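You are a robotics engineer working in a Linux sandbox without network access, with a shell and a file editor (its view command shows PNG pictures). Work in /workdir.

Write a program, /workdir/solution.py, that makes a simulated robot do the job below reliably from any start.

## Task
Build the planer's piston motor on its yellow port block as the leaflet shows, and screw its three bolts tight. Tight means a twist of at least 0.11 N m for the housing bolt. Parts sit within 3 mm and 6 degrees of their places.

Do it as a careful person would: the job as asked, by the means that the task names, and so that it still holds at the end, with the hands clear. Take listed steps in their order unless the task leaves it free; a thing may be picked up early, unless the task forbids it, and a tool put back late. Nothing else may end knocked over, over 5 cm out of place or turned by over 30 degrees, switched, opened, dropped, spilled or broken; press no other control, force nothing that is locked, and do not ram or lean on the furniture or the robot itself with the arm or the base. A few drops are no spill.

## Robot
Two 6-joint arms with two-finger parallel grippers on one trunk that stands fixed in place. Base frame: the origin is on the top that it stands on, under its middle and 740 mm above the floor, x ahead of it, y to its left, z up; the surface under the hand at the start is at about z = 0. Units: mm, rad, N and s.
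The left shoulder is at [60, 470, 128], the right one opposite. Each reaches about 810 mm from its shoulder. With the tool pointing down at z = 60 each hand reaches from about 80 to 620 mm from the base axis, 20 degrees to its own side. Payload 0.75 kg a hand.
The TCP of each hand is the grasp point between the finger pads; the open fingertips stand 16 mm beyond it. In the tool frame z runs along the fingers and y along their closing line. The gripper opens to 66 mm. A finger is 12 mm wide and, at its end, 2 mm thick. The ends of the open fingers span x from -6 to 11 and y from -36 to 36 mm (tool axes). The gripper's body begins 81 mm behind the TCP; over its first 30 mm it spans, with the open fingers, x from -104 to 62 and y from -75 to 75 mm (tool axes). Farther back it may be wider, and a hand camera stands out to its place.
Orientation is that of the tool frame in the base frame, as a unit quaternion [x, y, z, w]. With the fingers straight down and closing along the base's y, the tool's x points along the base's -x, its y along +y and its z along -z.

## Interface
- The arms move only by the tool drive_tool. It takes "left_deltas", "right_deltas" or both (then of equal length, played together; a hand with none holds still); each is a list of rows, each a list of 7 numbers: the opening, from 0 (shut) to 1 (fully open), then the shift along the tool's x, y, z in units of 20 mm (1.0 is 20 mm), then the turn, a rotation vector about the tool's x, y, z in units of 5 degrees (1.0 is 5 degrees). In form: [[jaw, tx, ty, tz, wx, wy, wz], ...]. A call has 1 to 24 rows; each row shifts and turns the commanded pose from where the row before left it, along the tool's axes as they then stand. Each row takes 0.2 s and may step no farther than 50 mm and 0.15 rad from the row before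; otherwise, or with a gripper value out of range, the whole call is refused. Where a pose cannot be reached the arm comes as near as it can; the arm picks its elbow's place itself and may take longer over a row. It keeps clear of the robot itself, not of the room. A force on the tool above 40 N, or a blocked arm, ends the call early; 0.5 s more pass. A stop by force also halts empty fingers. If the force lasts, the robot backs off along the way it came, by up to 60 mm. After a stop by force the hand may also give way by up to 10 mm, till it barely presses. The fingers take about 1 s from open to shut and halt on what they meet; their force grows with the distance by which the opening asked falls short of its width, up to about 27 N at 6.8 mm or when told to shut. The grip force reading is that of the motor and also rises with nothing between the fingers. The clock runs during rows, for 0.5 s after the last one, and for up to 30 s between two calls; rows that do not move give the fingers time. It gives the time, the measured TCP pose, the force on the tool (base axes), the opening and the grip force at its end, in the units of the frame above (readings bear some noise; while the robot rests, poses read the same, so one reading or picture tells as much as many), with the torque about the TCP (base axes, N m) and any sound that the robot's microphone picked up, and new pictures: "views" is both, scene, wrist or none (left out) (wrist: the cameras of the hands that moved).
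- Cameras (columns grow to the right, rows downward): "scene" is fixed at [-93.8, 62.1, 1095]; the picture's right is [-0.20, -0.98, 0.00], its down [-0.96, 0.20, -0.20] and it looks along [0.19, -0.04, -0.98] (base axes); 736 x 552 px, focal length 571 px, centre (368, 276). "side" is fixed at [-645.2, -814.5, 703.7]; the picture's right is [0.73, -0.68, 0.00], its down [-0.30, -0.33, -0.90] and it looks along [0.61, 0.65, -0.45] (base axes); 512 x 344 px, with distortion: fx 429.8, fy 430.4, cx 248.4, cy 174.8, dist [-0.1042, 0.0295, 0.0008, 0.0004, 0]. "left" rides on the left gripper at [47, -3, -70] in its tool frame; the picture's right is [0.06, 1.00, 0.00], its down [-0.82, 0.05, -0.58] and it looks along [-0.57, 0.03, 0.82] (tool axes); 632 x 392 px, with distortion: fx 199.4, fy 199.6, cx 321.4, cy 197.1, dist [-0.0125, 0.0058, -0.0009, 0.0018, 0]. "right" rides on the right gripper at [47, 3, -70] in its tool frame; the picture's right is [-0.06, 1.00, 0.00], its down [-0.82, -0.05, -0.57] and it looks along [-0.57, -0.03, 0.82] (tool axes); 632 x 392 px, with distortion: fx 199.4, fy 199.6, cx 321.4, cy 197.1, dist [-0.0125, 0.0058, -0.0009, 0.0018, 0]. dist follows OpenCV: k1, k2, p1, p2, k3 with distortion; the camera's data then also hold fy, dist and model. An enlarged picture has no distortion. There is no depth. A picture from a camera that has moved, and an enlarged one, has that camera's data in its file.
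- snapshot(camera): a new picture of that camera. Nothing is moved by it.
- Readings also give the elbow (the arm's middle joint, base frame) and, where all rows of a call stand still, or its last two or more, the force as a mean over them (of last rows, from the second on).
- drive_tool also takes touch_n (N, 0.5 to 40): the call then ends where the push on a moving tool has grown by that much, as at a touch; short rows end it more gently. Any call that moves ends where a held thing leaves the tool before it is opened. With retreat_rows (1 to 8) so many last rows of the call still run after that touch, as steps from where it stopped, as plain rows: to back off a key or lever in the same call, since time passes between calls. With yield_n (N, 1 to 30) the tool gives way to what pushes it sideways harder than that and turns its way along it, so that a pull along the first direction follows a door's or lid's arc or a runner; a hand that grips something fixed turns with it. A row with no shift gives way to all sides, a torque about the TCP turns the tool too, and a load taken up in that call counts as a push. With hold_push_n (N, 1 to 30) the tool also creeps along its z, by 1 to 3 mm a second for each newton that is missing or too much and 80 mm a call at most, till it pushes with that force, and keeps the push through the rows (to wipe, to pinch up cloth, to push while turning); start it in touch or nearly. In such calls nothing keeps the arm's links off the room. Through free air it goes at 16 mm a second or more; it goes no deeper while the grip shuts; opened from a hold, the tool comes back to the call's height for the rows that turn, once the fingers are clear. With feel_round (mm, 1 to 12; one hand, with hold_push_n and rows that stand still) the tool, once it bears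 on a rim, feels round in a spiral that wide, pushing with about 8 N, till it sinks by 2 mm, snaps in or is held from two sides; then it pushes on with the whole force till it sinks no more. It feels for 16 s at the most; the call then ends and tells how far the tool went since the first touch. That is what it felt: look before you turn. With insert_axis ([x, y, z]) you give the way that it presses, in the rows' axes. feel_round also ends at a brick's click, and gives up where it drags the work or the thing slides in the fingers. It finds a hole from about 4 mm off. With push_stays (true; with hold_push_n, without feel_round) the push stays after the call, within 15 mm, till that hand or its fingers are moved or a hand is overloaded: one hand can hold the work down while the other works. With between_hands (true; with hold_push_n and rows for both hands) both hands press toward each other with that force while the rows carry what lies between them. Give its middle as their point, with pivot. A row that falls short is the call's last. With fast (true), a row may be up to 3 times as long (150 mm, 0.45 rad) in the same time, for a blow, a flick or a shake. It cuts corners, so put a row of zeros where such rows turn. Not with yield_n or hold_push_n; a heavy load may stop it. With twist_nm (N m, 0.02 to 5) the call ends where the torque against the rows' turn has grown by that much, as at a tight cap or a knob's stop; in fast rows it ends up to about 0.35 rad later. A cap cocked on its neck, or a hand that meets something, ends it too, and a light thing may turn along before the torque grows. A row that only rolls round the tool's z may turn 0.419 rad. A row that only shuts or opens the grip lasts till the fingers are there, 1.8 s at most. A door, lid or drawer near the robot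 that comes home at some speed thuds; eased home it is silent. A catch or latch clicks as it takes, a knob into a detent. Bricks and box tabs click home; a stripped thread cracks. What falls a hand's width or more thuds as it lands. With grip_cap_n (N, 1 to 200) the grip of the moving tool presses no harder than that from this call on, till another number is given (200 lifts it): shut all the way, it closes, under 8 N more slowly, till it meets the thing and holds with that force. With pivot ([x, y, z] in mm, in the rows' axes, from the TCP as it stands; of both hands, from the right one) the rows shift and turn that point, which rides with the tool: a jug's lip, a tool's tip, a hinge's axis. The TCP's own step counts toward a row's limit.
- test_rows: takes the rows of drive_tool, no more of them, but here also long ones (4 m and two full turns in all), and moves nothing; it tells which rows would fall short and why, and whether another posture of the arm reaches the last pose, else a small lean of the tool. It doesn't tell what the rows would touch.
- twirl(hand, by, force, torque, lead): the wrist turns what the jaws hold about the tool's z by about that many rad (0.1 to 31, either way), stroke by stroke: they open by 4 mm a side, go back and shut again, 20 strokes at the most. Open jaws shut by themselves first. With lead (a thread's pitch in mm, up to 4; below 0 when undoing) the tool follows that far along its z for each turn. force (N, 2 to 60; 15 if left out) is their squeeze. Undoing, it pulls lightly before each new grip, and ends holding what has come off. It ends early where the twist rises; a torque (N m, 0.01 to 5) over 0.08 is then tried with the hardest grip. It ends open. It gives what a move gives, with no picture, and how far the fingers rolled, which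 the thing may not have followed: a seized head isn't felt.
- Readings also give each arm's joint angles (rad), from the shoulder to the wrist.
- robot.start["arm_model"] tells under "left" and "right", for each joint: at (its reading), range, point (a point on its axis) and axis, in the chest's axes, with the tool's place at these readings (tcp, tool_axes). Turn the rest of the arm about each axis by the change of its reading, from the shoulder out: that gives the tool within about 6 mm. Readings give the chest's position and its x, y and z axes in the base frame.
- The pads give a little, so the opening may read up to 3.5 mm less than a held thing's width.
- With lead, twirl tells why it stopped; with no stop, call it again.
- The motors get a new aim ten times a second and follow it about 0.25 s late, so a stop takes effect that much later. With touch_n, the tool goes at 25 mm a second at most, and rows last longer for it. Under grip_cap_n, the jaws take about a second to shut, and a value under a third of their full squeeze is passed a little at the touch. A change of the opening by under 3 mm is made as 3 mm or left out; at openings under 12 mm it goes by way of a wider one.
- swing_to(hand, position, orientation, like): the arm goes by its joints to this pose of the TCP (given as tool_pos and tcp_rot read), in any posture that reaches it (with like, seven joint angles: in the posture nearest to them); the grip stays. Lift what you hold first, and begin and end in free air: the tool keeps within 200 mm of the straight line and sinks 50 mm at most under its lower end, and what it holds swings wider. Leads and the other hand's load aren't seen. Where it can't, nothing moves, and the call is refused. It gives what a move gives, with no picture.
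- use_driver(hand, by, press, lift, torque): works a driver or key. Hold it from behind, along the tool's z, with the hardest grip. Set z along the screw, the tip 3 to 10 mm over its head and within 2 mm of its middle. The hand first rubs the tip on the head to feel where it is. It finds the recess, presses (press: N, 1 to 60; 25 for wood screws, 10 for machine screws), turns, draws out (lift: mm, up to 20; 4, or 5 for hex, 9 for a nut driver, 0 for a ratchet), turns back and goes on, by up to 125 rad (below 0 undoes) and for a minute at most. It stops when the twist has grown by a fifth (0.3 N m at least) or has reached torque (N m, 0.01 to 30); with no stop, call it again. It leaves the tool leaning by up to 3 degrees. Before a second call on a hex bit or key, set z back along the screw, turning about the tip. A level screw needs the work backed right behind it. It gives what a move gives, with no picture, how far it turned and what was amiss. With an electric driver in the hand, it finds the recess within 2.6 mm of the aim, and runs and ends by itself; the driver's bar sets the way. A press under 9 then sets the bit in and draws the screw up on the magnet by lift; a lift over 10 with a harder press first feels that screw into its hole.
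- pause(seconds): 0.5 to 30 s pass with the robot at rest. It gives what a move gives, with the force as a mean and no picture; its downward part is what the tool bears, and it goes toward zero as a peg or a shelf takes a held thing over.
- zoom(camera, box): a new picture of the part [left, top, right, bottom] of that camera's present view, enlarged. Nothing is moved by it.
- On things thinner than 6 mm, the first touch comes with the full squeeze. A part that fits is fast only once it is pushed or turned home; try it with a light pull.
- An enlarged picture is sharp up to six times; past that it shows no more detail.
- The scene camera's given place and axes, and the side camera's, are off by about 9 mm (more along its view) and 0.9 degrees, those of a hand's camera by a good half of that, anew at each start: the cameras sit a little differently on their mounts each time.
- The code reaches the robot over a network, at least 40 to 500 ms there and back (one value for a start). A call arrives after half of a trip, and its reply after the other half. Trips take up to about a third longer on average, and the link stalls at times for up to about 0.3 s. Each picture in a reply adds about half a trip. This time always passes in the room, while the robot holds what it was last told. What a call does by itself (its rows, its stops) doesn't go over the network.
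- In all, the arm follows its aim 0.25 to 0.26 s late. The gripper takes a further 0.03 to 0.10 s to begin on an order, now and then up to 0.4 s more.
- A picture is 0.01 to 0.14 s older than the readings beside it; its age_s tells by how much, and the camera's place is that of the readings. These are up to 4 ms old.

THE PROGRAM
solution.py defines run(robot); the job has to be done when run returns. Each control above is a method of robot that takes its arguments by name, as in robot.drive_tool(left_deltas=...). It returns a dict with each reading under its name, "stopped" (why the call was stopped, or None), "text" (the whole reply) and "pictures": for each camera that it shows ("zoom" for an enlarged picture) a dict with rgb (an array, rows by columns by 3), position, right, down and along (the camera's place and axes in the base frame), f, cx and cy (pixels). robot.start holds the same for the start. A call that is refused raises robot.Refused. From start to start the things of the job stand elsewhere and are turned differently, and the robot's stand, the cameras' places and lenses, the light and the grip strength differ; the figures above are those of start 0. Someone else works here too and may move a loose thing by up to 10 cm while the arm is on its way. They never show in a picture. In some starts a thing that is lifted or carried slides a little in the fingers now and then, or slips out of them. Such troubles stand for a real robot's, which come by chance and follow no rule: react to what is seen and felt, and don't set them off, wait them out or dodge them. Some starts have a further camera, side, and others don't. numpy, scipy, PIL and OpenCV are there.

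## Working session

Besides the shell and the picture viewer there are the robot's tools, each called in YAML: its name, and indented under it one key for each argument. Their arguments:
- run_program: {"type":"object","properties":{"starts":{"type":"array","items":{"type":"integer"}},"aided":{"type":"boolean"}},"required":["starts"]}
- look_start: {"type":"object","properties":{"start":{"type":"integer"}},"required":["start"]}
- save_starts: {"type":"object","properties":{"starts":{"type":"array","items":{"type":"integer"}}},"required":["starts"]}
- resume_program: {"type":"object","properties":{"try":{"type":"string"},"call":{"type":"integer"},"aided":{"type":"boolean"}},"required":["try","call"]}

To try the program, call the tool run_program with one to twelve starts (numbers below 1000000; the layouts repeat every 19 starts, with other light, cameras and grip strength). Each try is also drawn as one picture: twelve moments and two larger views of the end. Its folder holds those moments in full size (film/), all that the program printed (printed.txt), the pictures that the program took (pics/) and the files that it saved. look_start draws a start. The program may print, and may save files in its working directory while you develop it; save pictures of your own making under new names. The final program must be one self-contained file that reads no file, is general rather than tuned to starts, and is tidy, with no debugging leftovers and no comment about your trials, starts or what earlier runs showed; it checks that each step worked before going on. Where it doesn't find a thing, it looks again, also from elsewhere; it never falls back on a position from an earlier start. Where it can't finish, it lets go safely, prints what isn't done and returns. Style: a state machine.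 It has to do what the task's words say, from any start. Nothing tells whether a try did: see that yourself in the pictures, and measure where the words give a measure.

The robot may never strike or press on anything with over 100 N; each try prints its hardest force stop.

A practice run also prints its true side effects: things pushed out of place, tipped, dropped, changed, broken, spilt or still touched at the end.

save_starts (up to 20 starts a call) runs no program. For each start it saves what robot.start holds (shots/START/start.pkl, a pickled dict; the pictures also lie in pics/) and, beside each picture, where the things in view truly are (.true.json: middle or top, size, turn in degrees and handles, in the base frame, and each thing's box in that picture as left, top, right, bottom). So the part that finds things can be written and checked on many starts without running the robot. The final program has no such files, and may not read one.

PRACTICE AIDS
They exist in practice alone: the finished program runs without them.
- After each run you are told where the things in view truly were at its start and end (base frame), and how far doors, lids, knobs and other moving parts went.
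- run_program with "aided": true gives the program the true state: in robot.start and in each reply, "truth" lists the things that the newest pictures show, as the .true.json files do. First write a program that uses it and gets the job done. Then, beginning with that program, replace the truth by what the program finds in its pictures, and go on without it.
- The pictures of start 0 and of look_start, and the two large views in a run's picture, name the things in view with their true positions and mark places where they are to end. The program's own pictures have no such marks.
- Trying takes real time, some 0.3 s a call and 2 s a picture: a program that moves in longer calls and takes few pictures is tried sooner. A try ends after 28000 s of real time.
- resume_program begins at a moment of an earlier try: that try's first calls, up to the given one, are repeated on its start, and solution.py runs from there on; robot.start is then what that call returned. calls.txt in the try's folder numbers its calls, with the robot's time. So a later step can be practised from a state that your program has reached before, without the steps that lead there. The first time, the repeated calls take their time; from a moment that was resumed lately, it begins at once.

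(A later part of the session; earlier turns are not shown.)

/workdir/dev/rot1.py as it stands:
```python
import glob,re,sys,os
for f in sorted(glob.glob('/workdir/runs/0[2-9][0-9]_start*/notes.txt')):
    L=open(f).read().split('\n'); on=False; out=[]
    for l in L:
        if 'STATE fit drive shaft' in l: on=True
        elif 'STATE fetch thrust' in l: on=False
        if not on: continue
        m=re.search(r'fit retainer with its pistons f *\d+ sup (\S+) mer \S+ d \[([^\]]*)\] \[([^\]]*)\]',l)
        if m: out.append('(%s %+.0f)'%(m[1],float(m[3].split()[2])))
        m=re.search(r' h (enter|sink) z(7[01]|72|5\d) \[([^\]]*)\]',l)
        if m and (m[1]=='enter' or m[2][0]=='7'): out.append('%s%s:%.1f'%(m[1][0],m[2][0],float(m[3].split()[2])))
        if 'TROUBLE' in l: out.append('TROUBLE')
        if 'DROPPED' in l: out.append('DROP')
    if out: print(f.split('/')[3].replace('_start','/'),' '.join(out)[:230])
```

run_program:
  starts: [4,5,10,42,48,49,50,51,52,53,54,55]

```text
start 4: the program ran to its end; ended at 2079 s after 1055 calls; force stops 0; side effects: none; picture: runs/047_start4/film.png
truly, at the start (base frame, mm): valve plate middle [75.0, 145.0, 16.0], turned -70.0 degrees; cylinder barrel middle [165.0, 177.0, 24.0], turned -84.0 degrees; ball guide middle [237.0, 138.0, 7.0], turned -82.0 degrees; piston retainer middle [75.0, 235.0, 15.0], turned -90.0 degrees; motor piston middle [59.0, -169.0, 29.0], turned -90.0 degrees; motor piston middle [59.0, -215.0, 29.0], turned -90.0 degrees; motor piston middle [59.0, -261.0, 29.0], turned -90.0 degrees; motor piston middle [105.0, -169.0, 29.0], turned -90.0 degrees; motor piston middle [105.0, -215.0, 29.0], turned -90.0 degrees; motor piston middle [105.0, -261.0, 29.0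], turned -90.0 degrees; motor piston middle [151.0, -169.0, 29.0], turned -90.0 degrees; motor piston middle [151.0, -215.0, 29.0], turned -90.0 degrees; motor piston middle [151.0, -261.0, 29.0], turned -90.0 degrees; drive shaft middle [250.0, -166.0, 58.0], turned -90.0 degrees; thrust plate middle [75.0, 325.0, 16.0], turned -90.0 degrees; motor housing middle [255.0, 313.0, 49.0], turned -98.0 degrees
truly, at the end (base frame, mm): valve plate middle [210.0, 0.0, 51.0], turned -90.0 degrees; cylinder barrel middle [210.0, 0.0, 77.0], turned -90.0 degrees; ball guide middle [210.0, 0.0, 100.0], turned -90.0 degrees; piston retainer middle [210.0, 0.0, 103.0], turned -91.0 degrees; motor piston middle [214.0, 21.0, 85.0], turned -179.0 degrees; motor piston middle [226.0, 14.0, 85.0], turned -80.0 degrees; motor piston middle [232.0, 0.0, 85.0], turned -109.0 degrees; motor piston middle [190.0, -7.0, 85.0], turned -90.0 degrees; motor piston middle [190.0, 8.0, 85.0], turned -93.0 degrees; motor piston middle [199.0, 18.0, 85.0], turned -135.0 degrees; motor piston middle [226.0, -14.0, 85.0], turned -118.0 degrees; motor piston middle [214.0, -22.0, 85.0], turned -136.0 degrees; motor piston middle [199.0, -19.0, 85.0], turned -47.0 degrees; drive shaft middle [210.0, 0.0, 108.0], turned -90.0 degrees; thrust plate middle [210.0, 0.0, 112.0], turned -12.0 degrees; motor housing middle [218.0, 0.0, 93.0], turned -90.0 degrees
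The motor is built and its bolts are tight.
calls 1055 wall 2552 cpu 203

start 5: the program ran to its end; ended at 2039 s after 1078 calls; force stops 0; side effects: none; picture: runs/047_start5/film.png
truly, at the start (base frame, mm): valve plate middle [75.0, 145.0, 16.0], turned -70.0 degrees; cylinder barrel middle [192.0, 155.0, 24.0], turned -79.0 degrees; ball guide middle [280.0, 202.0, 7.0], turned -82.0 degrees; piston retainer middle [75.0, 235.0, 15.0], turned -90.0 degrees; motor piston middle [59.0, -169.0, 29.0], turned -90.0 degrees; motor piston middle [59.0, -215.0, 29.0], turned -90.0 degrees; motor piston middle [59.0, -261.0, 29.0], turned -90.0 degrees; motor piston middle [105.0, -169.0, 29.0], turned -90.0 degrees; motor piston middle [105.0, -215.0, 29.0], turned -90.0 degrees; motor piston middle [105.0, -261.0, 29.0], turned -90.0 degrees; motor piston middle [151.0, -169.0, 29.0], turned -90.0 degrees; motor piston middle [151.0, -215.0, 29.0], turned -90.0 degrees; motor piston middle [151.0, -261.0, 29.0], turned -90.0 degrees; drive shaft middle [250.0, -166.0, 58.0], turned -90.0 degrees; thrust plate middle [75.0, 325.0, 16.0], turned -90.0 degrees; motor housing middle [301.0, 310.0, 49.0], turned -55.0 degrees
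truly, at the end (base frame, mm): valve plate middle [210.0, 0.0, 51.0], turned -90.0 degrees; cylinder barrel middle [210.0, 0.0, 77.0], turned -90.0 degrees; ball guide middle [210.0, 0.0, 100.0], turned -21.0 degrees; piston retainer middle [210.0, 0.0, 103.0], turned -90.0 degrees; motor piston middle [199.0, -18.0, 85.0], turned -109.0 degrees; motor piston middle [213.0, -21.0, 85.0], turned -111.0 degrees; motor piston middle [226.0, -13.0, 85.0], turned -141.0 degrees; motor piston middle [200.0, 19.0, 85.0], turned -95.0 degrees; motor piston middle [190.0, 8.0, 85.0], turned -110.0 degrees; motor piston middle [190.0, -7.0, 85.0], turned -101.0 degrees; motor piston middle [232.0, 0.0, 85.0], turned -95.0 degrees; motor piston middle [227.0, 14.0, 85.0], turned -92.0 degrees; motor piston middle [214.0, 21.0, 85.0], turned -90.0 degrees; drive shaft middle [210.0, 0.0, 108.0], turned -89.0 degrees; thrust plate middle [210.0, 0.0, 112.0], turned -72.0 degrees; motor housing middle [218.0, 0.0, 93.0], turned -90.0 degrees
Trouble: the housing bolt is held up
The motor is built and its bolts are tight.
calls 1078 wall 2594 cpu 199

start 10: the program ran to its end; ended at 2063 s after 1158 calls; force stops 0; side effects: none; picture: runs/047_start10/film.png
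truly, at the start (base frame, mm): valve plate middle [75.0, 145.0, 16.0], turned -70.0 degrees; cylinder barrel middle [174.0, 145.0, 24.0], turned -101.0 degrees; ball guide middle [255.0, 147.0, 7.0], turned -67.0 degrees; piston retainer middle [75.0, 235.0, 15.0], turned -90.0 degrees; motor piston middle [59.0, -169.0, 29.0], turned -90.0 degrees; motor piston middle [59.0, -215.0, 29.0], turned -90.0 degrees; motor piston middle [59.0, -261.0, 29.0], turned -90.0 degrees; motor piston middle [105.0, -169.0, 29.0], turned -90.0 degrees; motor piston middle [105.0, -215.0, 29.0], turned -90.0 degrees; motor piston middle [105.0, -261.0, 29.0], turned -90.0 degrees; motor piston middle [151.0, -169.0, 29.0], turned -90.0 degrees; motor piston middle [151.0, -215.0, 29.0], turned -90.0 degrees; motor piston middle [151.0, -261.0, 29.0], turned -90.0 degrees; drive shaft middle [250.0, -166.0, 58.0], turned -90.0 degrees; thrust plate middle [75.0, 325.0, 16.0], turned -90.0 degrees; motor housing middle [273.0, 266.0, 49.0], turned -49.0 degrees
truly, at the end (base frame, mm): cylinder barrel middle [210.0, 0.0, 77.0], turned -91.0 degrees; ball guide middle [211.0, 0.0, 100.0], turned -74.0 degrees; piston retainer middle [210.0, 0.0, 103.0], turned -91.0 degrees; motor piston middle [215.0, 21.0, 85.0], turned -112.0 degrees; motor piston middle [227.0, 13.0, 85.0], turned -110.0 degrees; motor piston middle [232.0, -1.0, 85.0], turned -112.0 degrees; motor piston middle [190.0, -7.0, 85.0], turned -96.0 degrees; motor piston middle [190.0, 7.0, 85.0], turned -96.0 degrees; motor piston middle [200.0, 19.0, 85.0], turned -96.0 degrees; motor piston middle [226.0, -15.0, 85.0], turned -123.0 degrees; motor piston middle [214.0, -22.0, 85.0], turned -106.0 degrees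; motor piston middle [199.0, -19.0, 85.0], turned -43.0 degrees; drive shaft middle [210.0, 0.0, 108.0], turned -90.0 degrees; thrust plate middle [211.0, 0.0, 112.0], turned -15.0 degrees; motor housing middle [218.0, 0.0, 93.0], turned -91.0 degrees; housing bolt middle [257.0, 0.0, 85.0], turned -39.0 degrees
Trouble: stopped in row 5 (right hand): the held thing left the tool; the commanded pose is now the measured one
Trouble: stopped in row 6 (right hand): the held thing left the tool; the commanded pose is now the measured one
The motor is built and its bolts are tight.
calls 1158 wall 2629 cpu 205

start 42: the program ran to its end; ended at 1956 s after 1143 calls; force stops 0; side effects: none; picture: runs/047_start42/film.png
truly, at the start (base frame, mm): valve plate middle [75.0, 145.0, 16.0], turned -70.0 degrees; cylinder barrel middle [165.0, 177.0, 24.0], turned -84.0 degrees; ball guide middle [237.0, 138.0, 7.0], turned -82.0 degrees; piston retainer middle [75.0, 235.0, 15.0], turned -90.0 degrees; motor piston middle [59.0, -169.0, 29.0], turned -90.0 degrees; motor piston middle [59.0, -215.0, 29.0], turned -90.0 degrees; motor piston middle [59.0, -261.0, 29.0], turned -90.0 degrees; motor piston middle [105.0, -169.0, 29.0], turned -90.0 degrees; motor piston middle [105.0, -215.0, 29.0], turned -90.0 degrees; motor piston middle [105.0, -261.0, 29.0], turned -90.0 degrees; motor piston middle [151.0, -169.0, 29.0], turned -90.0 degrees; motor piston middle [151.0, -215.0, 29.0], turned -90.0 degrees; motor piston middle [151.0, -261.0, 29.0], turned -90.0 degrees; drive shaft middle [250.0, -166.0, 58.0], turned -90.0 degrees; thrust plate middle [75.0, 325.0, 16.0], turned -90.0 degrees; motor housing middle [255.0, 313.0, 49.0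], turned -98.0 degrees
truly, at the end (base frame, mm): valve plate middle [210.0, 0.0, 51.0], turned -90.0 degrees; cylinder barrel middle [210.0, 0.0, 77.0], turned -90.0 degrees; piston retainer middle [210.0, 0.0, 103.0], turned -90.0 degrees; motor piston middle [213.0, 21.0, 85.0], turned -130.0 degrees; motor piston middle [226.0, 14.0, 85.0], turned -83.0 degrees; motor piston middle [231.0, 0.0, 85.0], turned -110.0 degrees; motor piston middle [190.0, -7.0, 85.0], turned -93.0 degrees; motor piston middle [190.0, 8.0, 85.0], turned -95.0 degrees; motor piston middle [199.0, 19.0, 85.0], turned -135.0 degrees; motor piston middle [226.0, -13.0, 85.0], turned -123.0 degrees; motor piston middle [213.0, -21.0, 85.0], turned -72.0 degrees; motor piston middle [199.0, -19.0, 85.0], turned -44.0 degrees; drive shaft middle [210.0, 0.0, 108.0], turned -89.0 degrees; thrust plate middle [210.0, 1.0, 112.0], turned -131.0 degrees; motor housing middle [218.0, 0.0, 93.0], turned -90.0 degrees; housing bolt middle [257.0, 0.0, 85.0], turned -38.0 degrees
The motor is built and its bolts are tight.
calls 1143 wall 2674 cpu 203

start 48: the program ran to its end; ended at 2159 s after 1053 calls; force stops 0; side effects: none; picture: runs/047_start48/film.png
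truly, at the start (base frame, mm): valve plate middle [75.0, 145.0, 16.0], turned -70.0 degrees; cylinder barrel middle [174.0, 145.0, 24.0], turned -101.0 degrees; ball guide middle [255.0, 147.0, 7.0], turned -67.0 degrees; piston retainer middle [75.0, 235.0, 15.0], turned -90.0 degrees; motor piston middle [59.0, -169.0, 29.0], turned -90.0 degrees; motor piston middle [59.0, -215.0, 29.0], turned -90.0 degrees; motor piston middle [59.0, -261.0, 29.0], turned -90.0 degrees; motor piston middle [105.0, -169.0, 29.0], turned -90.0 degrees; motor piston middle [105.0, -215.0, 29.0], turned -90.0 degrees; motor piston middle [105.0, -261.0, 29.0], turned -90.0 degrees; motor piston middle [151.0, -169.0, 29.0], turned -90.0 degrees; motor piston middle [151.0, -215.0, 29.0], turned -90.0 degrees; motor piston middle [151.0, -261.0, 29.0], turned -90.0 degrees; drive shaft middle [250.0, -166.0, 58.0], turned -90.0 degrees; thrust plate middle [75.0, 325.0, 16.0], turned -90.0 degrees; motor housing middle [273.0, 266.0, 49.0], turned -49.0 degrees
truly, at the end (base frame, mm): cylinder barrel middle [210.0, 0.0, 77.0], turned -90.0 degrees; ball guide middle [210.0, 0.0, 100.0], turned -80.0 degrees; piston retainer middle [210.0, 0.0, 103.0], turned -90.0 degrees; motor piston middle [214.0, 21.0, 85.0], turned -111.0 degrees; motor piston middle [227.0, 14.0, 85.0], turned -111.0 degrees; motor piston middle [232.0, 0.0, 85.0], turned -110.0 degrees; motor piston middle [190.0, -8.0, 85.0], turned -93.0 degrees; motor piston middle [190.0, 7.0, 85.0], turned -97.0 degrees; motor piston middle [199.0, 18.0, 85.0], turned -96.0 degrees; motor piston middle [226.0, -14.0, 85.0], turned -124.0 degrees; motor piston middle [214.0, -22.0, 85.0], turned -101.0 degrees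; motor piston middle [199.0, -19.0, 85.0], turned -44.0 degrees; drive shaft middle [210.0, 0.0, 108.0], turned -88.0 degrees; thrust plate middle [210.0, 0.0, 112.0], turned -20.0 degrees; motor housing middle [218.0, 0.0, 93.0], turned -90.0 degrees; housing bolt middle [257.0, 0.0, 85.0], turned -40.0 degrees
The motor is built and its bolts are tight.
calls 1053 wall 2616 cpu 200

start 49: the program ran to its end; ended at 1852 s after 1034 calls; force stops 0; side effects: none; picture: runs/047_start49/film.png
truly, at the start (base frame, mm): valve plate middle [75.0, 145.0, 16.0], turned -70.0 degrees; cylinder barrel middle [181.0, 143.0, 24.0], turned -92.0 degrees; ball guide middle [180.0, 211.0, 7.0], turned -93.0 degrees; piston retainer middle [75.0, 235.0, 15.0], turned -90.0 degrees; motor piston middle [59.0, -169.0, 29.0], turned -90.0 degrees; motor piston middle [59.0, -215.0, 29.0], turned -90.0 degrees; motor piston middle [59.0, -261.0, 29.0], turned -90.0 degrees; motor piston middle [105.0, -169.0, 29.0], turned -90.0 degrees; motor piston middle [105.0, -215.0, 29.0], turned -90.0 degrees; motor piston middle [105.0, -261.0, 29.0], turned -90.0 degrees; motor piston middle [151.0, -169.0, 29.0], turned -90.0 degrees; motor piston middle [151.0, -215.0, 29.0], turned -90.0 degrees; motor piston middle [151.0, -261.0, 29.0], turned -90.0 degrees; drive shaft middle [250.0, -166.0, 58.0], turned -90.0 degrees; thrust plate middle [75.0, 325.0, 16.0], turned -90.0 degrees; motor housing middle [182.0, 327.0, 49.0], turned -79.0 degrees
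truly, at the end (base frame, mm): cylinder barrel middle [210.0, 0.0, 77.0], turned -90.0 degrees; ball guide middle [210.0, 0.0, 100.0], turned -121.0 degrees; piston retainer middle [210.0, 0.0, 103.0], turned -90.0 degrees; motor piston middle [199.0, -19.0, 85.0], turned -78.0 degrees; motor piston middle [214.0, -21.0, 85.0], turned -169.0 degrees; motor piston middle [226.0, -14.0, 85.0], turned -128.0 degrees; motor piston middle [199.0, 19.0, 85.0], turned -139.0 degrees; motor piston middle [190.0, 7.0, 85.0], turned -97.0 degrees; motor piston middle [190.0, -8.0, 85.0], turned -96.0 degrees; motor piston middle [231.0, 0.0, 85.0], turned -97.0 degrees; motor piston middle [226.0, 14.0, 85.0], turned -76.0 degrees; motor piston middle [214.0, 21.0, 85.0], turned -36.0 degrees; drive shaft middle [210.0, 0.0, 108.0], turned -90.0 degrees; thrust plate middle [210.0, 0.0, 112.0], turned -88.0 degrees; motor housing middle [219.0, 0.0, 93.0], turned -91.0 degrees; housing bolt middle [257.0, 0.0, 85.0], turned -41.0 degrees
The motor is built and its bolts are tight.
calls 1034 wall 2363 cpu 201

start 50: the program ran to its end; ended at 1885 s after 1090 calls; force stops 0; side effects: none; picture: runs/047_start50/film.png
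truly, at the start (base frame, mm): valve plate middle [75.0, 145.0, 16.0], turned -70.0 degrees; cylinder barrel middle [162.0, 155.0, 24.0], turned -85.0 degrees; ball guide middle [320.0, 139.0, 7.0], turned -119.0 degrees; piston retainer middle [75.0, 235.0, 15.0], turned -90.0 degrees; motor piston middle [59.0, -169.0, 29.0], turned -90.0 degrees; motor piston middle [59.0, -215.0, 29.0], turned -90.0 degrees; motor piston middle [59.0, -261.0, 29.0], turned -90.0 degrees; motor piston middle [105.0, -169.0, 29.0], turned -90.0 degrees; motor piston middle [105.0, -215.0, 29.0], turned -90.0 degrees; motor piston middle [105.0, -261.0, 29.0], turned -90.0 degrees; motor piston middle [151.0, -169.0, 29.0], turned -90.0 degrees; motor piston middle [151.0, -215.0, 29.0], turned -90.0 degrees; motor piston middle [151.0, -261.0, 29.0], turned -90.0 degrees; drive shaft middle [250.0, -166.0, 58.0], turned -90.0 degrees; thrust plate middle [75.0, 325.0, 16.0], turned -90.0 degrees; motor housing middle [283.0, 315.0, 49.0], turned -48.0 degrees
truly, at the end (base frame, mm): valve plate middle [210.0, 0.0, 51.0], turned -90.0 degrees; cylinder barrel middle [210.0, 0.0, 77.0], turned -90.0 degrees; ball guide middle [210.0, 0.0, 100.0], turned -130.0 degrees; piston retainer middle [210.0, 0.0, 103.0], turned -90.0 degrees; motor piston middle [213.0, 21.0, 85.0], turned -109.0 degrees; motor piston middle [227.0, 14.0, 85.0], turned -104.0 degrees; motor piston middle [231.0, 0.0, 85.0], turned -109.0 degrees; motor piston middle [190.0, -8.0, 85.0], turned -104.0 degrees; motor piston middle [190.0, 8.0, 85.0], turned -94.0 degrees; motor piston middle [199.0, 19.0, 85.0], turned -94.0 degrees; motor piston middle [227.0, -14.0, 85.0], turned -123.0 degrees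; motor piston middle [214.0, -21.0, 85.0], turned -94.0 degrees; motor piston middle [199.0, -18.0, 85.0], turned -91.0 degrees; drive shaft middle [210.0, 0.0, 108.0], turned -89.0 degrees; thrust plate middle [210.0, 0.0, 112.0], turned -69.0 degrees; motor housing middle [219.0, 0.0, 93.0], turned -90.0 degrees
The motor is built and its bolts are tight.
calls 1090 wall 2455 cpu 202

start 51: the program ran to its end; ended at 2133 s after 1109 calls; force stops 0; side effects: none; picture: runs/047_start51/film.png
truly, at the start (base frame, mm): valve plate middle [75.0, 145.0, 16.0], turned -70.0 degrees; cylinder barrel middle [200.0, 166.0, 24.0], turned -98.0 degrees; ball guide middle [350.0, 127.0, 7.0], turned -95.0 degrees; piston retainer middle [75.0, 235.0, 15.0], turned -90.0 degrees; motor piston middle [59.0, -169.0, 29.0], turned -90.0 degrees; motor piston middle [59.0, -215.0, 29.0], turned -90.0 degrees; motor piston middle [59.0, -261.0, 29.0], turned -90.0 degrees; motor piston middle [105.0, -169.0, 29.0], turned -90.0 degrees; motor piston middle [105.0, -215.0, 29.0], turned -90.0 degrees; motor piston middle [105.0, -261.0, 29.0], turned -90.0 degrees; motor piston middle [151.0, -169.0, 29.0], turned -90.0 degrees; motor piston middle [151.0, -215.0, 29.0], turned -90.0 degrees; motor piston middle [151.0, -261.0, 29.0], turned -90.0 degrees; drive shaft middle [250.0, -166.0, 58.0], turned -90.0 degrees; thrust plate middle [75.0, 325.0, 16.0], turned -90.0 degrees; motor housing middle [295.0, 317.0, 49.0], turned -103.0 degrees
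truly, at the end (base frame, mm): valve plate middle [210.0, 0.0, 51.0], turned -90.0 degrees; cylinder barrel middle [210.0, 0.0, 77.0], turned -90.0 degrees; ball guide middle [210.0, 0.0, 100.0], turned -105.0 degrees; piston retainer middle [210.0, 0.0, 103.0], turned -90.0 degrees; motor piston middle [214.0, 21.0, 85.0], turned -130.0 degrees; motor piston middle [227.0, 13.0, 85.0], turned -108.0 degrees; motor piston middle [232.0, -1.0, 85.0], turned -121.0 degrees; motor piston middle [190.0, -7.0, 85.0], turned -96.0 degrees; motor piston middle [190.0, 7.0, 85.0], turned -97.0 degrees; motor piston middle [199.0, 18.0, 85.0], turned -135.0 degrees; motor piston middle [226.0, -14.0, 85.0], turned -125.0 degrees; motor piston middle [213.0, -22.0, 85.0], turned -107.0 degrees; motor piston middle [199.0, -19.0, 85.0], turned -45.0 degrees; drive shaft middle [210.0, 0.0, 108.0], turned -89.0 degrees; thrust plate middle [210.0, 0.0, 112.0], turned -69.0 degrees; motor housing middle [218.0, 0.0, 93.0], turned -90.0 degrees
Trouble: stopped in row 6 (left hand): the held thing left the tool; the commanded pose is now the measured one
Trouble: stopped in row 7 (right hand): the held thing left the tool; the commanded pose is now the measured one
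The motor is built and its bolts are tight.
calls 1109 wall 2649 cpu 227

start 52: the program ran to its end; ended at 1956 s after 1084 calls; force stops 0; side effects: none; picture: runs/047_start52/film.png
truly, at the start (base frame, mm): valve plate middle [75.0, 145.0, 16.0], turned -70.0 degrees; cylinder barrel middle [190.0, 170.0, 24.0], turned -74.0 degrees; ball guide middle [277.0, 121.0, 7.0], turned -89.0 degrees; piston retainer middle [75.0, 235.0, 15.0], turned -90.0 degrees; motor piston middle [59.0, -169.0, 29.0], turned -90.0 degrees; motor piston middle [59.0, -215.0, 29.0], turned -90.0 degrees; motor piston middle [59.0, -261.0, 29.0], turned -90.0 degrees; motor piston middle [105.0, -169.0, 29.0], turned -90.0 degrees; motor piston middle [105.0, -215.0, 29.0], turned -90.0 degrees; motor piston middle [105.0, -261.0, 29.0], turned -90.0 degrees; motor piston middle [151.0, -169.0, 29.0], turned -90.0 degrees; motor piston middle [151.0, -215.0, 29.0], turned -90.0 degrees; motor piston middle [151.0, -261.0, 29.0], turned -90.0 degrees; drive shaft middle [250.0, -166.0, 58.0], turned -90.0 degrees; thrust plate middle [75.0, 325.0, 16.0], turned -90.0 degrees; motor housing middle [231.0, 326.0, 49.0], turned -61.0 degrees
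truly, at the end (base frame, mm): valve plate middle [210.0, 0.0, 51.0], turned -90.0 degrees; cylinder barrel middle [210.0, 0.0, 77.0], turned -90.0 degrees; ball guide middle [210.0, 0.0, 100.0], turned -100.0 degrees; piston retainer middle [210.0, 0.0, 103.0], turned -91.0 degrees; motor piston middle [214.0, 21.0, 85.0], turned -112.0 degrees; motor piston middle [226.0, 14.0, 85.0], turned -108.0 degrees; motor piston middle [231.0, 0.0, 85.0], turned -108.0 degrees; motor piston middle [190.0, -7.0, 85.0], turned -93.0 degrees; motor piston middle [190.0, 8.0, 85.0], turned -97.0 degrees; motor piston middle [199.0, 19.0, 85.0], turned -95.0 degrees; motor piston middle [227.0, -14.0, 85.0], turned -101.0 degrees; motor piston middle [213.0, -21.0, 85.0], turned -96.0 degrees; motor piston middle [199.0, -18.0, 85.0], turned -76.0 degrees; drive shaft middle [210.0, 0.0, 108.0], turned -89.0 degrees; thrust plate middle [211.0, 0.0, 112.0], turned -75.0 degrees; motor housing middle [219.0, 0.0, 93.0], turned -90.0 degrees
The motor is built and its bolts are tight.
calls 1084 wall 2601 cpu 203

start 53: the program ran to its end; ended at 2239 s after 1276 calls; force stops 0; side effects: none; picture: runs/047_start53/film.png
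truly, at the start (base frame, mm): valve plate middle [75.0, 145.0, 16.0], turned -70.0 degrees; cylinder barrel middle [192.0, 136.0, 24.0], turned -96.0 degrees; ball guide middle [297.0, 188.0, 7.0], turned -79.0 degrees; piston retainer middle [75.0, 235.0, 15.0], turned -90.0 degrees; motor piston middle [59.0, -169.0, 29.0], turned -90.0 degrees; motor piston middle [59.0, -215.0, 29.0], turned -90.0 degrees; motor piston middle [59.0, -261.0, 29.0], turned -90.0 degrees; motor piston middle [105.0, -169.0, 29.0], turned -90.0 degrees; motor piston middle [105.0, -215.0, 29.0], turned -90.0 degrees; motor piston middle [105.0, -261.0, 29.0], turned -90.0 degrees; motor piston middle [151.0, -169.0, 29.0], turned -90.0 degrees; motor piston middle [151.0, -215.0, 29.0], turned -90.0 degrees; motor piston middle [151.0, -261.0, 29.0], turned -90.0 degrees; drive shaft middle [250.0, -166.0, 58.0], turned -90.0 degrees; thrust plate middle [75.0, 325.0, 16.0], turned -90.0 degrees; motor housing middle [245.0, 288.0, 49.0], turned -66.0 degrees
truly, at the end (base frame, mm): valve plate middle [210.0, 0.0, 51.0], turned -90.0 degrees; cylinder barrel middle [210.0, 0.0, 77.0], turned -90.0 degrees; ball guide middle [210.0, 0.0, 100.0], turned -100.0 degrees; piston retainer middle [210.0, 0.0, 103.0], turned -90.0 degrees; motor piston middle [214.0, 21.0, 85.0], turned -111.0 degrees; motor piston middle [200.0, -19.0, 85.0], turned -25.0 degrees; motor piston middle [232.0, -1.0, 85.0], turned -111.0 degrees; motor piston middle [190.0, -7.0, 85.0], turned -95.0 degrees; motor piston middle [190.0, 7.0, 85.0], turned -95.0 degrees; motor piston middle [199.0, 18.0, 85.0], turned -95.0 degrees; motor piston middle [227.0, -14.0, 85.0], turned -119.0 degrees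; motor piston middle [214.0, -22.0, 85.0], turned -106.0 degrees; motor piston middle [227.0, 14.0, 85.0], turned -46.0 degrees; drive shaft middle [210.0, 0.0, 108.0], turned -91.0 degrees; thrust plate middle [211.0, 0.0, 112.0], turned -74.0 degrees; motor housing middle [218.0, 0.0, 93.0], turned -90.0 degrees
Trouble: stopped in row 6 (right hand): the held thing left the tool; the commanded pose is now the measured one
Trouble: the piston is not where it should be
Trouble: the piston does not swing upright
Trouble: the piston does not swing upright
Trouble: the piston does not swing upright
Trouble: the piston does not swing upright
The motor is built and its bolts are tight.
calls 1276 wall 2743 cpu 243

start 54: the program ran to its end; ended at 1888 s after 1074 calls; force stops 0; side effects: none; picture: runs/047_start54/film.png
truly, at the start (base frame, mm): valve plate middle [75.0, 145.0, 16.0], turned -70.0 degrees; cylinder barrel middle [174.0, 175.0, 24.0], turned -86.0 degrees; ball guide middle [305.0, 179.0, 7.0], turned -116.0 degrees; piston retainer middle [75.0, 235.0, 15.0], turned -90.0 degrees; motor piston middle [59.0, -169.0, 29.0], turned -90.0 degrees; motor piston middle [59.0, -215.0, 29.0], turned -90.0 degrees; motor piston middle [59.0, -261.0, 29.0], turned -90.0 degrees; motor piston middle [105.0, -169.0, 29.0], turned -90.0 degrees; motor piston middle [105.0, -215.0, 29.0], turned -90.0 degrees; motor piston middle [105.0, -261.0, 29.0], turned -90.0 degrees; motor piston middle [151.0, -169.0, 29.0], turned -90.0 degrees; motor piston middle [151.0, -215.0, 29.0], turned -90.0 degrees; motor piston middle [151.0, -261.0, 29.0], turned -90.0 degrees; drive shaft middle [250.0, -166.0, 58.0], turned -90.0 degrees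; thrust plate middle [75.0, 325.0, 16.0], turned -90.0 degrees; motor housing middle [252.0, 320.0, 49.0], turned -60.0 degrees
truly, at the end (base frame, mm): valve plate middle [210.0, 0.0, 51.0], turned -90.0 degrees; cylinder barrel middle [210.0, 0.0, 77.0], turned -90.0 degrees; ball guide middle [210.0, 0.0, 100.0], turned -127.0 degrees; piston retainer middle [210.0, 0.0, 103.0], turned -90.0 degrees; motor piston middle [214.0, 21.0, 85.0], turned -121.0 degrees; motor piston middle [226.0, 14.0, 85.0], turned -122.0 degrees; motor piston middle [231.0, 0.0, 85.0], turned -110.0 degrees; motor piston middle [189.0, -7.0, 85.0], turned -93.0 degrees; motor piston middle [190.0, 8.0, 85.0], turned -96.0 degrees; motor piston middle [199.0, 19.0, 85.0], turned -91.0 degrees; motor piston middle [226.0, -14.0, 85.0], turned -123.0 degrees; motor piston middle [213.0, -21.0, 85.0], turned -104.0 degrees; motor piston middle [199.0, -19.0, 85.0], turned -78.0 degrees; drive shaft middle [210.0, 0.0, 108.0], turned -89.0 degrees; thrust plate middle [210.0, 0.0, 112.0], turned -76.0 degrees; motor housing middle [218.0, 0.0, 93.0], turned -90.0 degrees
The motor is built and its bolts are tight.
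calls 1074 wall 2462 cpu 202

start 55: the program ran to its end; ended at 1800 s after 1038 calls; force stops 0; side effects: none; picture: runs/047_start55/film.png
truly, at the start (base frame, mm): valve plate middle [75.0, 145.0, 16.0], turned -70.0 degrees; cylinder barrel middle [170.0, 165.0, 24.0], turned -102.0 degrees; ball guide middle [315.0, 119.0, 7.0], turned -58.0 degrees; piston retainer middle [76.0, 248.0, 15.0], turned -90.0 degrees; motor piston middle [59.0, -169.0, 29.0], turned -90.0 degrees; motor piston middle [59.0, -215.0, 29.0], turned -90.0 degrees; motor piston middle [59.0, -261.0, 29.0], turned -90.0 degrees; motor piston middle [105.0, -169.0, 29.0], turned -90.0 degrees; motor piston middle [105.0, -215.0, 29.0], turned -90.0 degrees; motor piston middle [105.0, -261.0, 29.0], turned -90.0 degrees; motor piston middle [151.0, -169.0, 29.0], turned -90.0 degrees; motor piston middle [151.0, -215.0, 29.0], turned -90.0 degrees; motor piston middle [151.0, -261.0, 29.0], turned -90.0 degrees; drive shaft middle [250.0, -166.0, 58.0], turned -90.0 degrees; thrust plate middle [75.0, 325.0, 16.0], turned -90.0 degrees; motor housing middle [283.0, 311.0, 49.0], turned -60.0 degrees
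truly, at the end (base frame, mm): valve plate middle [210.0, 0.0, 51.0], turned -90.0 degrees; cylinder barrel middle [210.0, 0.0, 77.0], turned -90.0 degrees; ball guide middle [210.0, 0.0, 100.0], turned -72.0 degrees; piston retainer middle [210.0, 0.0, 103.0], turned -89.0 degrees; motor piston middle [214.0, 21.0, 85.0], turned -44.0 degrees; motor piston middle [226.0, 14.0, 85.0], turned -79.0 degrees; motor piston middle [232.0, 0.0, 85.0], turned -108.0 degrees; motor piston middle [190.0, -8.0, 85.0], turned -94.0 degrees; motor piston middle [190.0, 7.0, 85.0], turned -98.0 degrees; motor piston middle [199.0, 18.0, 85.0], turned -135.0 degrees; motor piston middle [227.0, -14.0, 85.0], turned -123.0 degrees; motor piston middle [214.0, -21.0, 85.0], turned -164.0 degrees; motor piston middle [200.0, -19.0, 85.0], turned -46.0 degrees; drive shaft middle [210.0, 0.0, 108.0], turned -88.0 degrees; thrust plate middle [210.0, 0.0, 112.0], turned -70.0 degrees; motor housing middle [219.0, 0.0, 93.0], turned -90.0 degrees
The motor is built and its bolts are tight.
calls 1038 wall 2263 cpu 200
```

```bash
cd /workdir; python3 dev/rot1.py | grep "^047"; grep -H "HOLD thrust" runs/047*/notes.txt | sed -E 's/ +/ /g; s/runs\///; s/\/notes.txt//' | cut -d' ' -f1,6- | cut -c1-120; grep -E "TROUBLE" runs/047_start*/notes.txt | sed -E 's/runs\///; s/\/notes.txt//; s/ +/ /g' | cut -c1-130; grep -E "SWUNG|HOLD piston [^4]|HOLD piston 47" runs/047_start53/notes.txt | sed -E 's/ +/ /g' | cut -c1-150
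```

```text
047/10 (0.71 -0) (0.70 +0) s7:9.5 s7:-0.2 (0.68 -0) e7:-10.6 (0.67 -0) e5:-5.0 (0.67 -0) (0.64 -0)
047/4 (0.67 -1) (0.67 -0) s7:13.0 s7:1.5 (0.64 +0) e7:-9.2 (0.60 -0) e5:-4.8 (0.59 +0) (0.60 -0)
047/42 (0.64 +0) (0.63 +0) s7:11.0 s7:1.6 (0.60 +0) e7:-5.8 (0.58 -0) e5:-4.7 (0.57 +0) (0.58 -0)
047/48 (0.69 +0) (0.66 +0) s7:9.2 s7:0.7 (0.63 +0) e7:-7.1 (0.63 +0) e5:-4.8 (0.62 -0) (0.61 -0)
047/49 (0.66 -0) (0.64 -0) s7:10.3 s7:0.5 (0.64 -0) e7:-9.2 (0.62 -0) (0.61 -0) (0.61 +0)
047/5 (0.74 +1) (0.74 -0) s7:8.8 s7:0.3 (0.71 -0) e7:-8.1 (0.70 -0) e5:-4.7 (0.68 +0) (0.66 -0)
047/50 (0.69 +0) (0.69 +0) s7:7.8 s7:-0.3 (0.64 -0) e7:-6.9 (0.63 -0) e5:-4.9 (0.62 -0) (0.60 +0)
047/51 (0.68 +0) (0.68 -0) s7:9.5 s7:-0.5 (0.64 -0) e7:-7.5 (0.62 -0) e5:-4.4 (0.62 -0) (0.62 +0)
047/52 (0.68 -0) (0.65 +0) s7:11.2 s7:1.1 (0.62 -0) e7:-8.2 (0.62 -0) e5:-4.8 (0.60 -0) (0.58 +0)
047/53 (0.67 -0) (0.67 +0) s7:9.7 s7:0.5 (0.64 -0) e7:-6.6 (0.62 -0) (0.61 +0) (0.60 +0)
047/54 (0.70 +0) (0.70 -0) s7:10.3 s7:-0.6 (0.67 +0) e7:-8.6 (0.66 -0) (0.65 +0) (0.63 -0)
047/55 (0.68 +0) (0.66 -0) s7:11.0 s7:1.7 (0.64 +0) e7:-6.8 (0.61 -0) e5:-5.2 (0.60 +0) (0.59 -0)
047_start10:[521] cost 40 crowd 0 head 270 lean -8 [ 79.84 322.36 29.22] tests 2
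047_start4:[496] cost 40 crowd 0 head -90 lean -8 [ 83. 317.27 29.23] tests 2
047_start42:[535] cost 40 crowd 0 head -90 lean -8 [ 82.75 318.65 29.26] tests 2
047_start48:[498] cost 40 crowd 0 head -91 lean -8 [ 82.01 321.04 29.26] tests 2
047_start49:[472] cost 267 crowd 227 head 271 lean -8 [ 68.66 321.91 29.23] tests 1
047_start5:[498] cost 0 crowd 0 head -91 lean 0 [ 74.21 327.45 29.61] tests 1
047_start50:[491] cost 0 crowd 0 head -90 lean 0 [ 67.38 325.81 29.62] tests 1
047_start51:[497] cost 0 crowd 0 head 270 lean 0 [ 78.05 325.96 29.65] tests 1
047_start52:[492] cost 0 crowd 0 head 270 lean 0 [ 68.68 321.2 29.62] tests 1
047_start53:[697] cost 0 crowd 0 head 270 lean 0 [ 74.6 326.86 29.63] tests 1
047_start54:[496] cost 0 crowd 0 head 270 lean 0 [ 73.9 326.15 29.64] tests 1
047_start55:[474] cost 0 crowd 0 head -90 lean 0 [ 73.1 323.26 29.62] tests 1
047_start10:[427] TROUBLE fetch piston 7 Trouble('stopped in row 5 (right hand): the held thing left the tool; the commanded pose 
047_start10:[738] TROUBLE fetch housing bolt 1 Trouble('stopped in row 6 (right hand): the held thing left the tool; the commanded
047_start5:[606] TROUBLE fit housing bolt 3 Trouble('the housing bolt is held up')
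047_start51:[549] TROUBLE fit motor housing 4 Trouble('stopped in row 6 (left hand): the held thing left the tool; the commanded p
047_start51:[721] TROUBLE fetch housing bolt 1 Trouble('stopped in row 7 (right hand): the held thing left the tool; the commanded
047_start53:[204] TROUBLE fit piston 14 Trouble('stopped in row 6 (right hand): the held thing left the tool; the commanded pose i
047_start53:[448] TROUBLE fetch piston 7 Trouble('the piston is not where it should be')
047_start53:[510] TROUBLE hang piston 7 Trouble('the piston does not swing upright')
047_start53:[541] TROUBLE hang piston 7 Trouble('the piston does not swing upright')
047_start53:[572] TROUBLE hang piston 7 Trouble('the piston does not swing upright')
047_start53:[603] TROUBLE hang piston 7 Trouble('the piston does not swing upright')
[132] HOLD piston retainer -2/60/0.0 cost 0 crowd 0 head 270 lean 0 [ 72.81 237.24 29.13] tests 1
[445] HOLD piston 47/14/4.5 cost 18 crowd 17 head 43 lean 0 [ 47.99 -190.91 37.99] tests 1
[458] HOLD piston 47/14/3.9 cost 9 crowd 3 head 45 lean -11 [ 47.46 -187.23 38.99] tests 1
[480] SWUNG piston tilt 99 slant 100 [ 60.2 -172.95 90.25] w 12.2 pivot [-1.54 -0.45 47.88]
[486] SWUNG piston tilt 105 slant 95 [ 89.86 -173.88 194.03] w 12.2 pivot [-0.1 -0.19 47.03]
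[492] SWUNG piston tilt 108 slant 93 [ 70.78 -167.98 199.31] w 12.2 pivot [-0.14 0.13 47.05]
[498] SWUNG piston tilt 116 slant 92 [ 35.34 -160.14 214.17] w 12.2 pivot [ 0.33 0.08 46.8 ]
[504] SWUNG piston tilt 126 slant 91 [ 1.26 -149.03 240.72] w 12.2 pivot [ 0.53 0.08 46.69]
[510] SWUNG piston tilt 135 slant 91 [ -25.02 -136.3 264.36] w 12.2 pivot [-0.48 -0.15 47.19]
[517] SWUNG piston tilt 92 slant 82 [ 87.97 -174.52 185.49] w 12.2 pivot [-0.21 -0.06 47.3 ]
[523] SWUNG piston tilt 94 slant 79 [ 67.53 -167.32 193.94] w 12.2 pivot [-0.06 0.02 46.99]
[529] SWUNG piston tilt 102 slant 77 [ 36.25 -154.92 210.58] w 12.2 pivot [ 0.35 0.11 46.64]
[535] SWUNG piston tilt 111 slant 76 [ -0.92 -141.69 233.93] w 12.2 pivot [-0.19 -0.1 47.18]
[541] SWUNG piston tilt 121 slant 76 [ -27.75 -135.41 264.34] w 12.2 pivot [-0.26 -0.08 47.19]
[548] SWUNG piston tilt 85 slant 75 [ 86.72 -171. 187.69] w 12.2 pivot [-0.48 -0.14 47.49]
[554] SWUNG piston tilt 87 slant 72 [ 66.06 -168.72 188.94] w 12.2 pivot [ 0.03 -0.02 46.97]
[560] SWUNG piston tilt 96 slant 71 [ 30.88 -156.69 206. ] w 12.2 pivot [ 0.45 0.19 46.41]
[566] SWUNG piston tilt 105 slant 70 [ -1.23 -144.84 230.25] w 12.2 pivot [ 0.41 0.11 46.45]
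[572] SWUNG piston tilt 114 slant 69 [ -29.06 -138.91 263.37] w 12.2 pivot [ 0.48 0.25 46.23]
[579] SWUNG piston tilt 78 slant 68 [ 89.39 -171.34 181.61] w 12.2 pivot [-1.03 -0.28 48.34]
[585] SWUNG piston tilt 83 slant 67 [ 69.21 -169.4 187.37] w 12.2 pivot [-0.44 -0.25 47.61]
[591] SWUNG piston tilt 91 slant 66 [ 32.73 -156.06 202.42] w 12.2 pivot [ 0.29 0.1 46.56]
[597] SWUNG piston tilt 100 slant 65 [ -1.29 -143.83 227.09] w 12.2 pivot [ 0.3 0.09 46.48]
[603] SWUNG piston tilt 109 slant 64 [ -30.51 -138.37 259.35] w 12.2 pivot [ 0.41 0.2 46.24]
[610] SWUNG piston tilt 73 slant 63 [ 87.85 -173.76 179.93] w 12.2 pivot [-0.36 0. 47.55]
[616] SWUNG piston tilt 78 slant 62 [ 67.98 -169.78 183.42] w 12.2 pivot [-0.76 -0.4 48.24]
[622] SWUNG piston tilt 86 slant 61 [ 30.93 -155.58 204.39] w 12.2 pivot [ 0.15 0.06 46.74]
[628] SWUNG piston tilt 95 slant 60 [ -2.16 -143.87 228.27] w 12.2 pivot [ 0.32 0.08 46.34]
[634] SWUNG piston tilt 105 slant 60 [ -30.13 -136.61 257.95] w 12.2 pivot [ 0.43 0.21 46.05]
```

View /workdir/runs/047_start53/film.png

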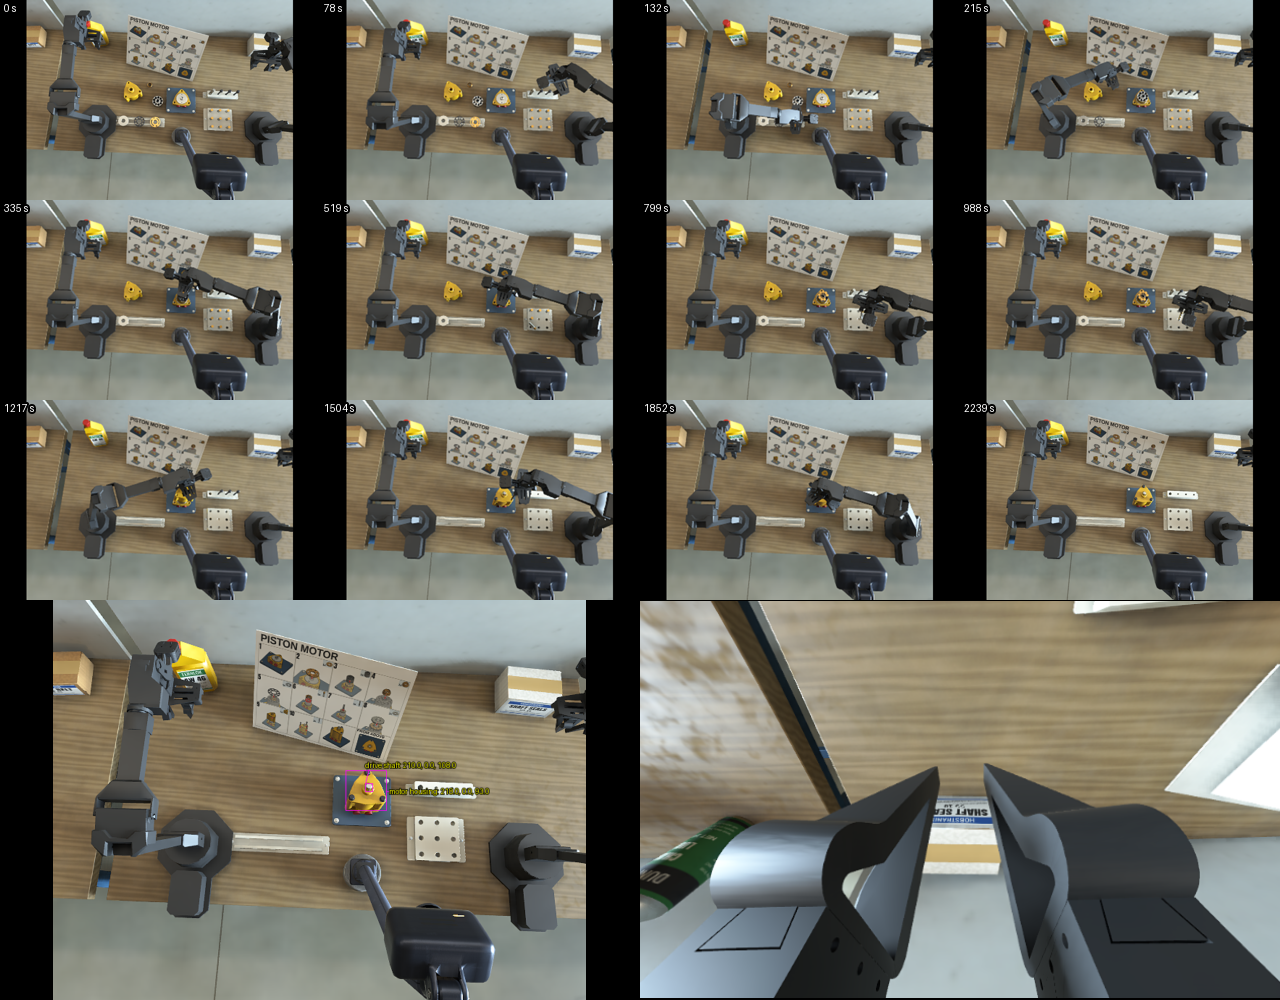

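```bash
cd /workdir; ls; cp -r src dev/src_047; cat build.sh; wc -l src/*
```

```text
__pycache__
build.sh
dev
pics
runs
shots
solution.py
src
start0
#!/bin/bash
# usage: build.sh final | build.sh [experiment.py ...]
cd /workdir
if [ "$1" = final ]; then cat src/*.py > solution.py; else cat src/*.py dev/harness.py "$@" > solution.py; fi
python3 -m py_compile solution.py && wc -l solution.py
   134 src/00_head.py
   147 src/10_shapes.py
    70 src/15_parts.py
   256 src/20_vision.py
    33 src/25_fingers.py
   101 src/30_estimate.py
   305 src/40_arm.py
   218 src/50_sight.py
   321 src/60_hands.py
   191 src/70_fitting.py
   291 src/80_job.py
  2067 total
```

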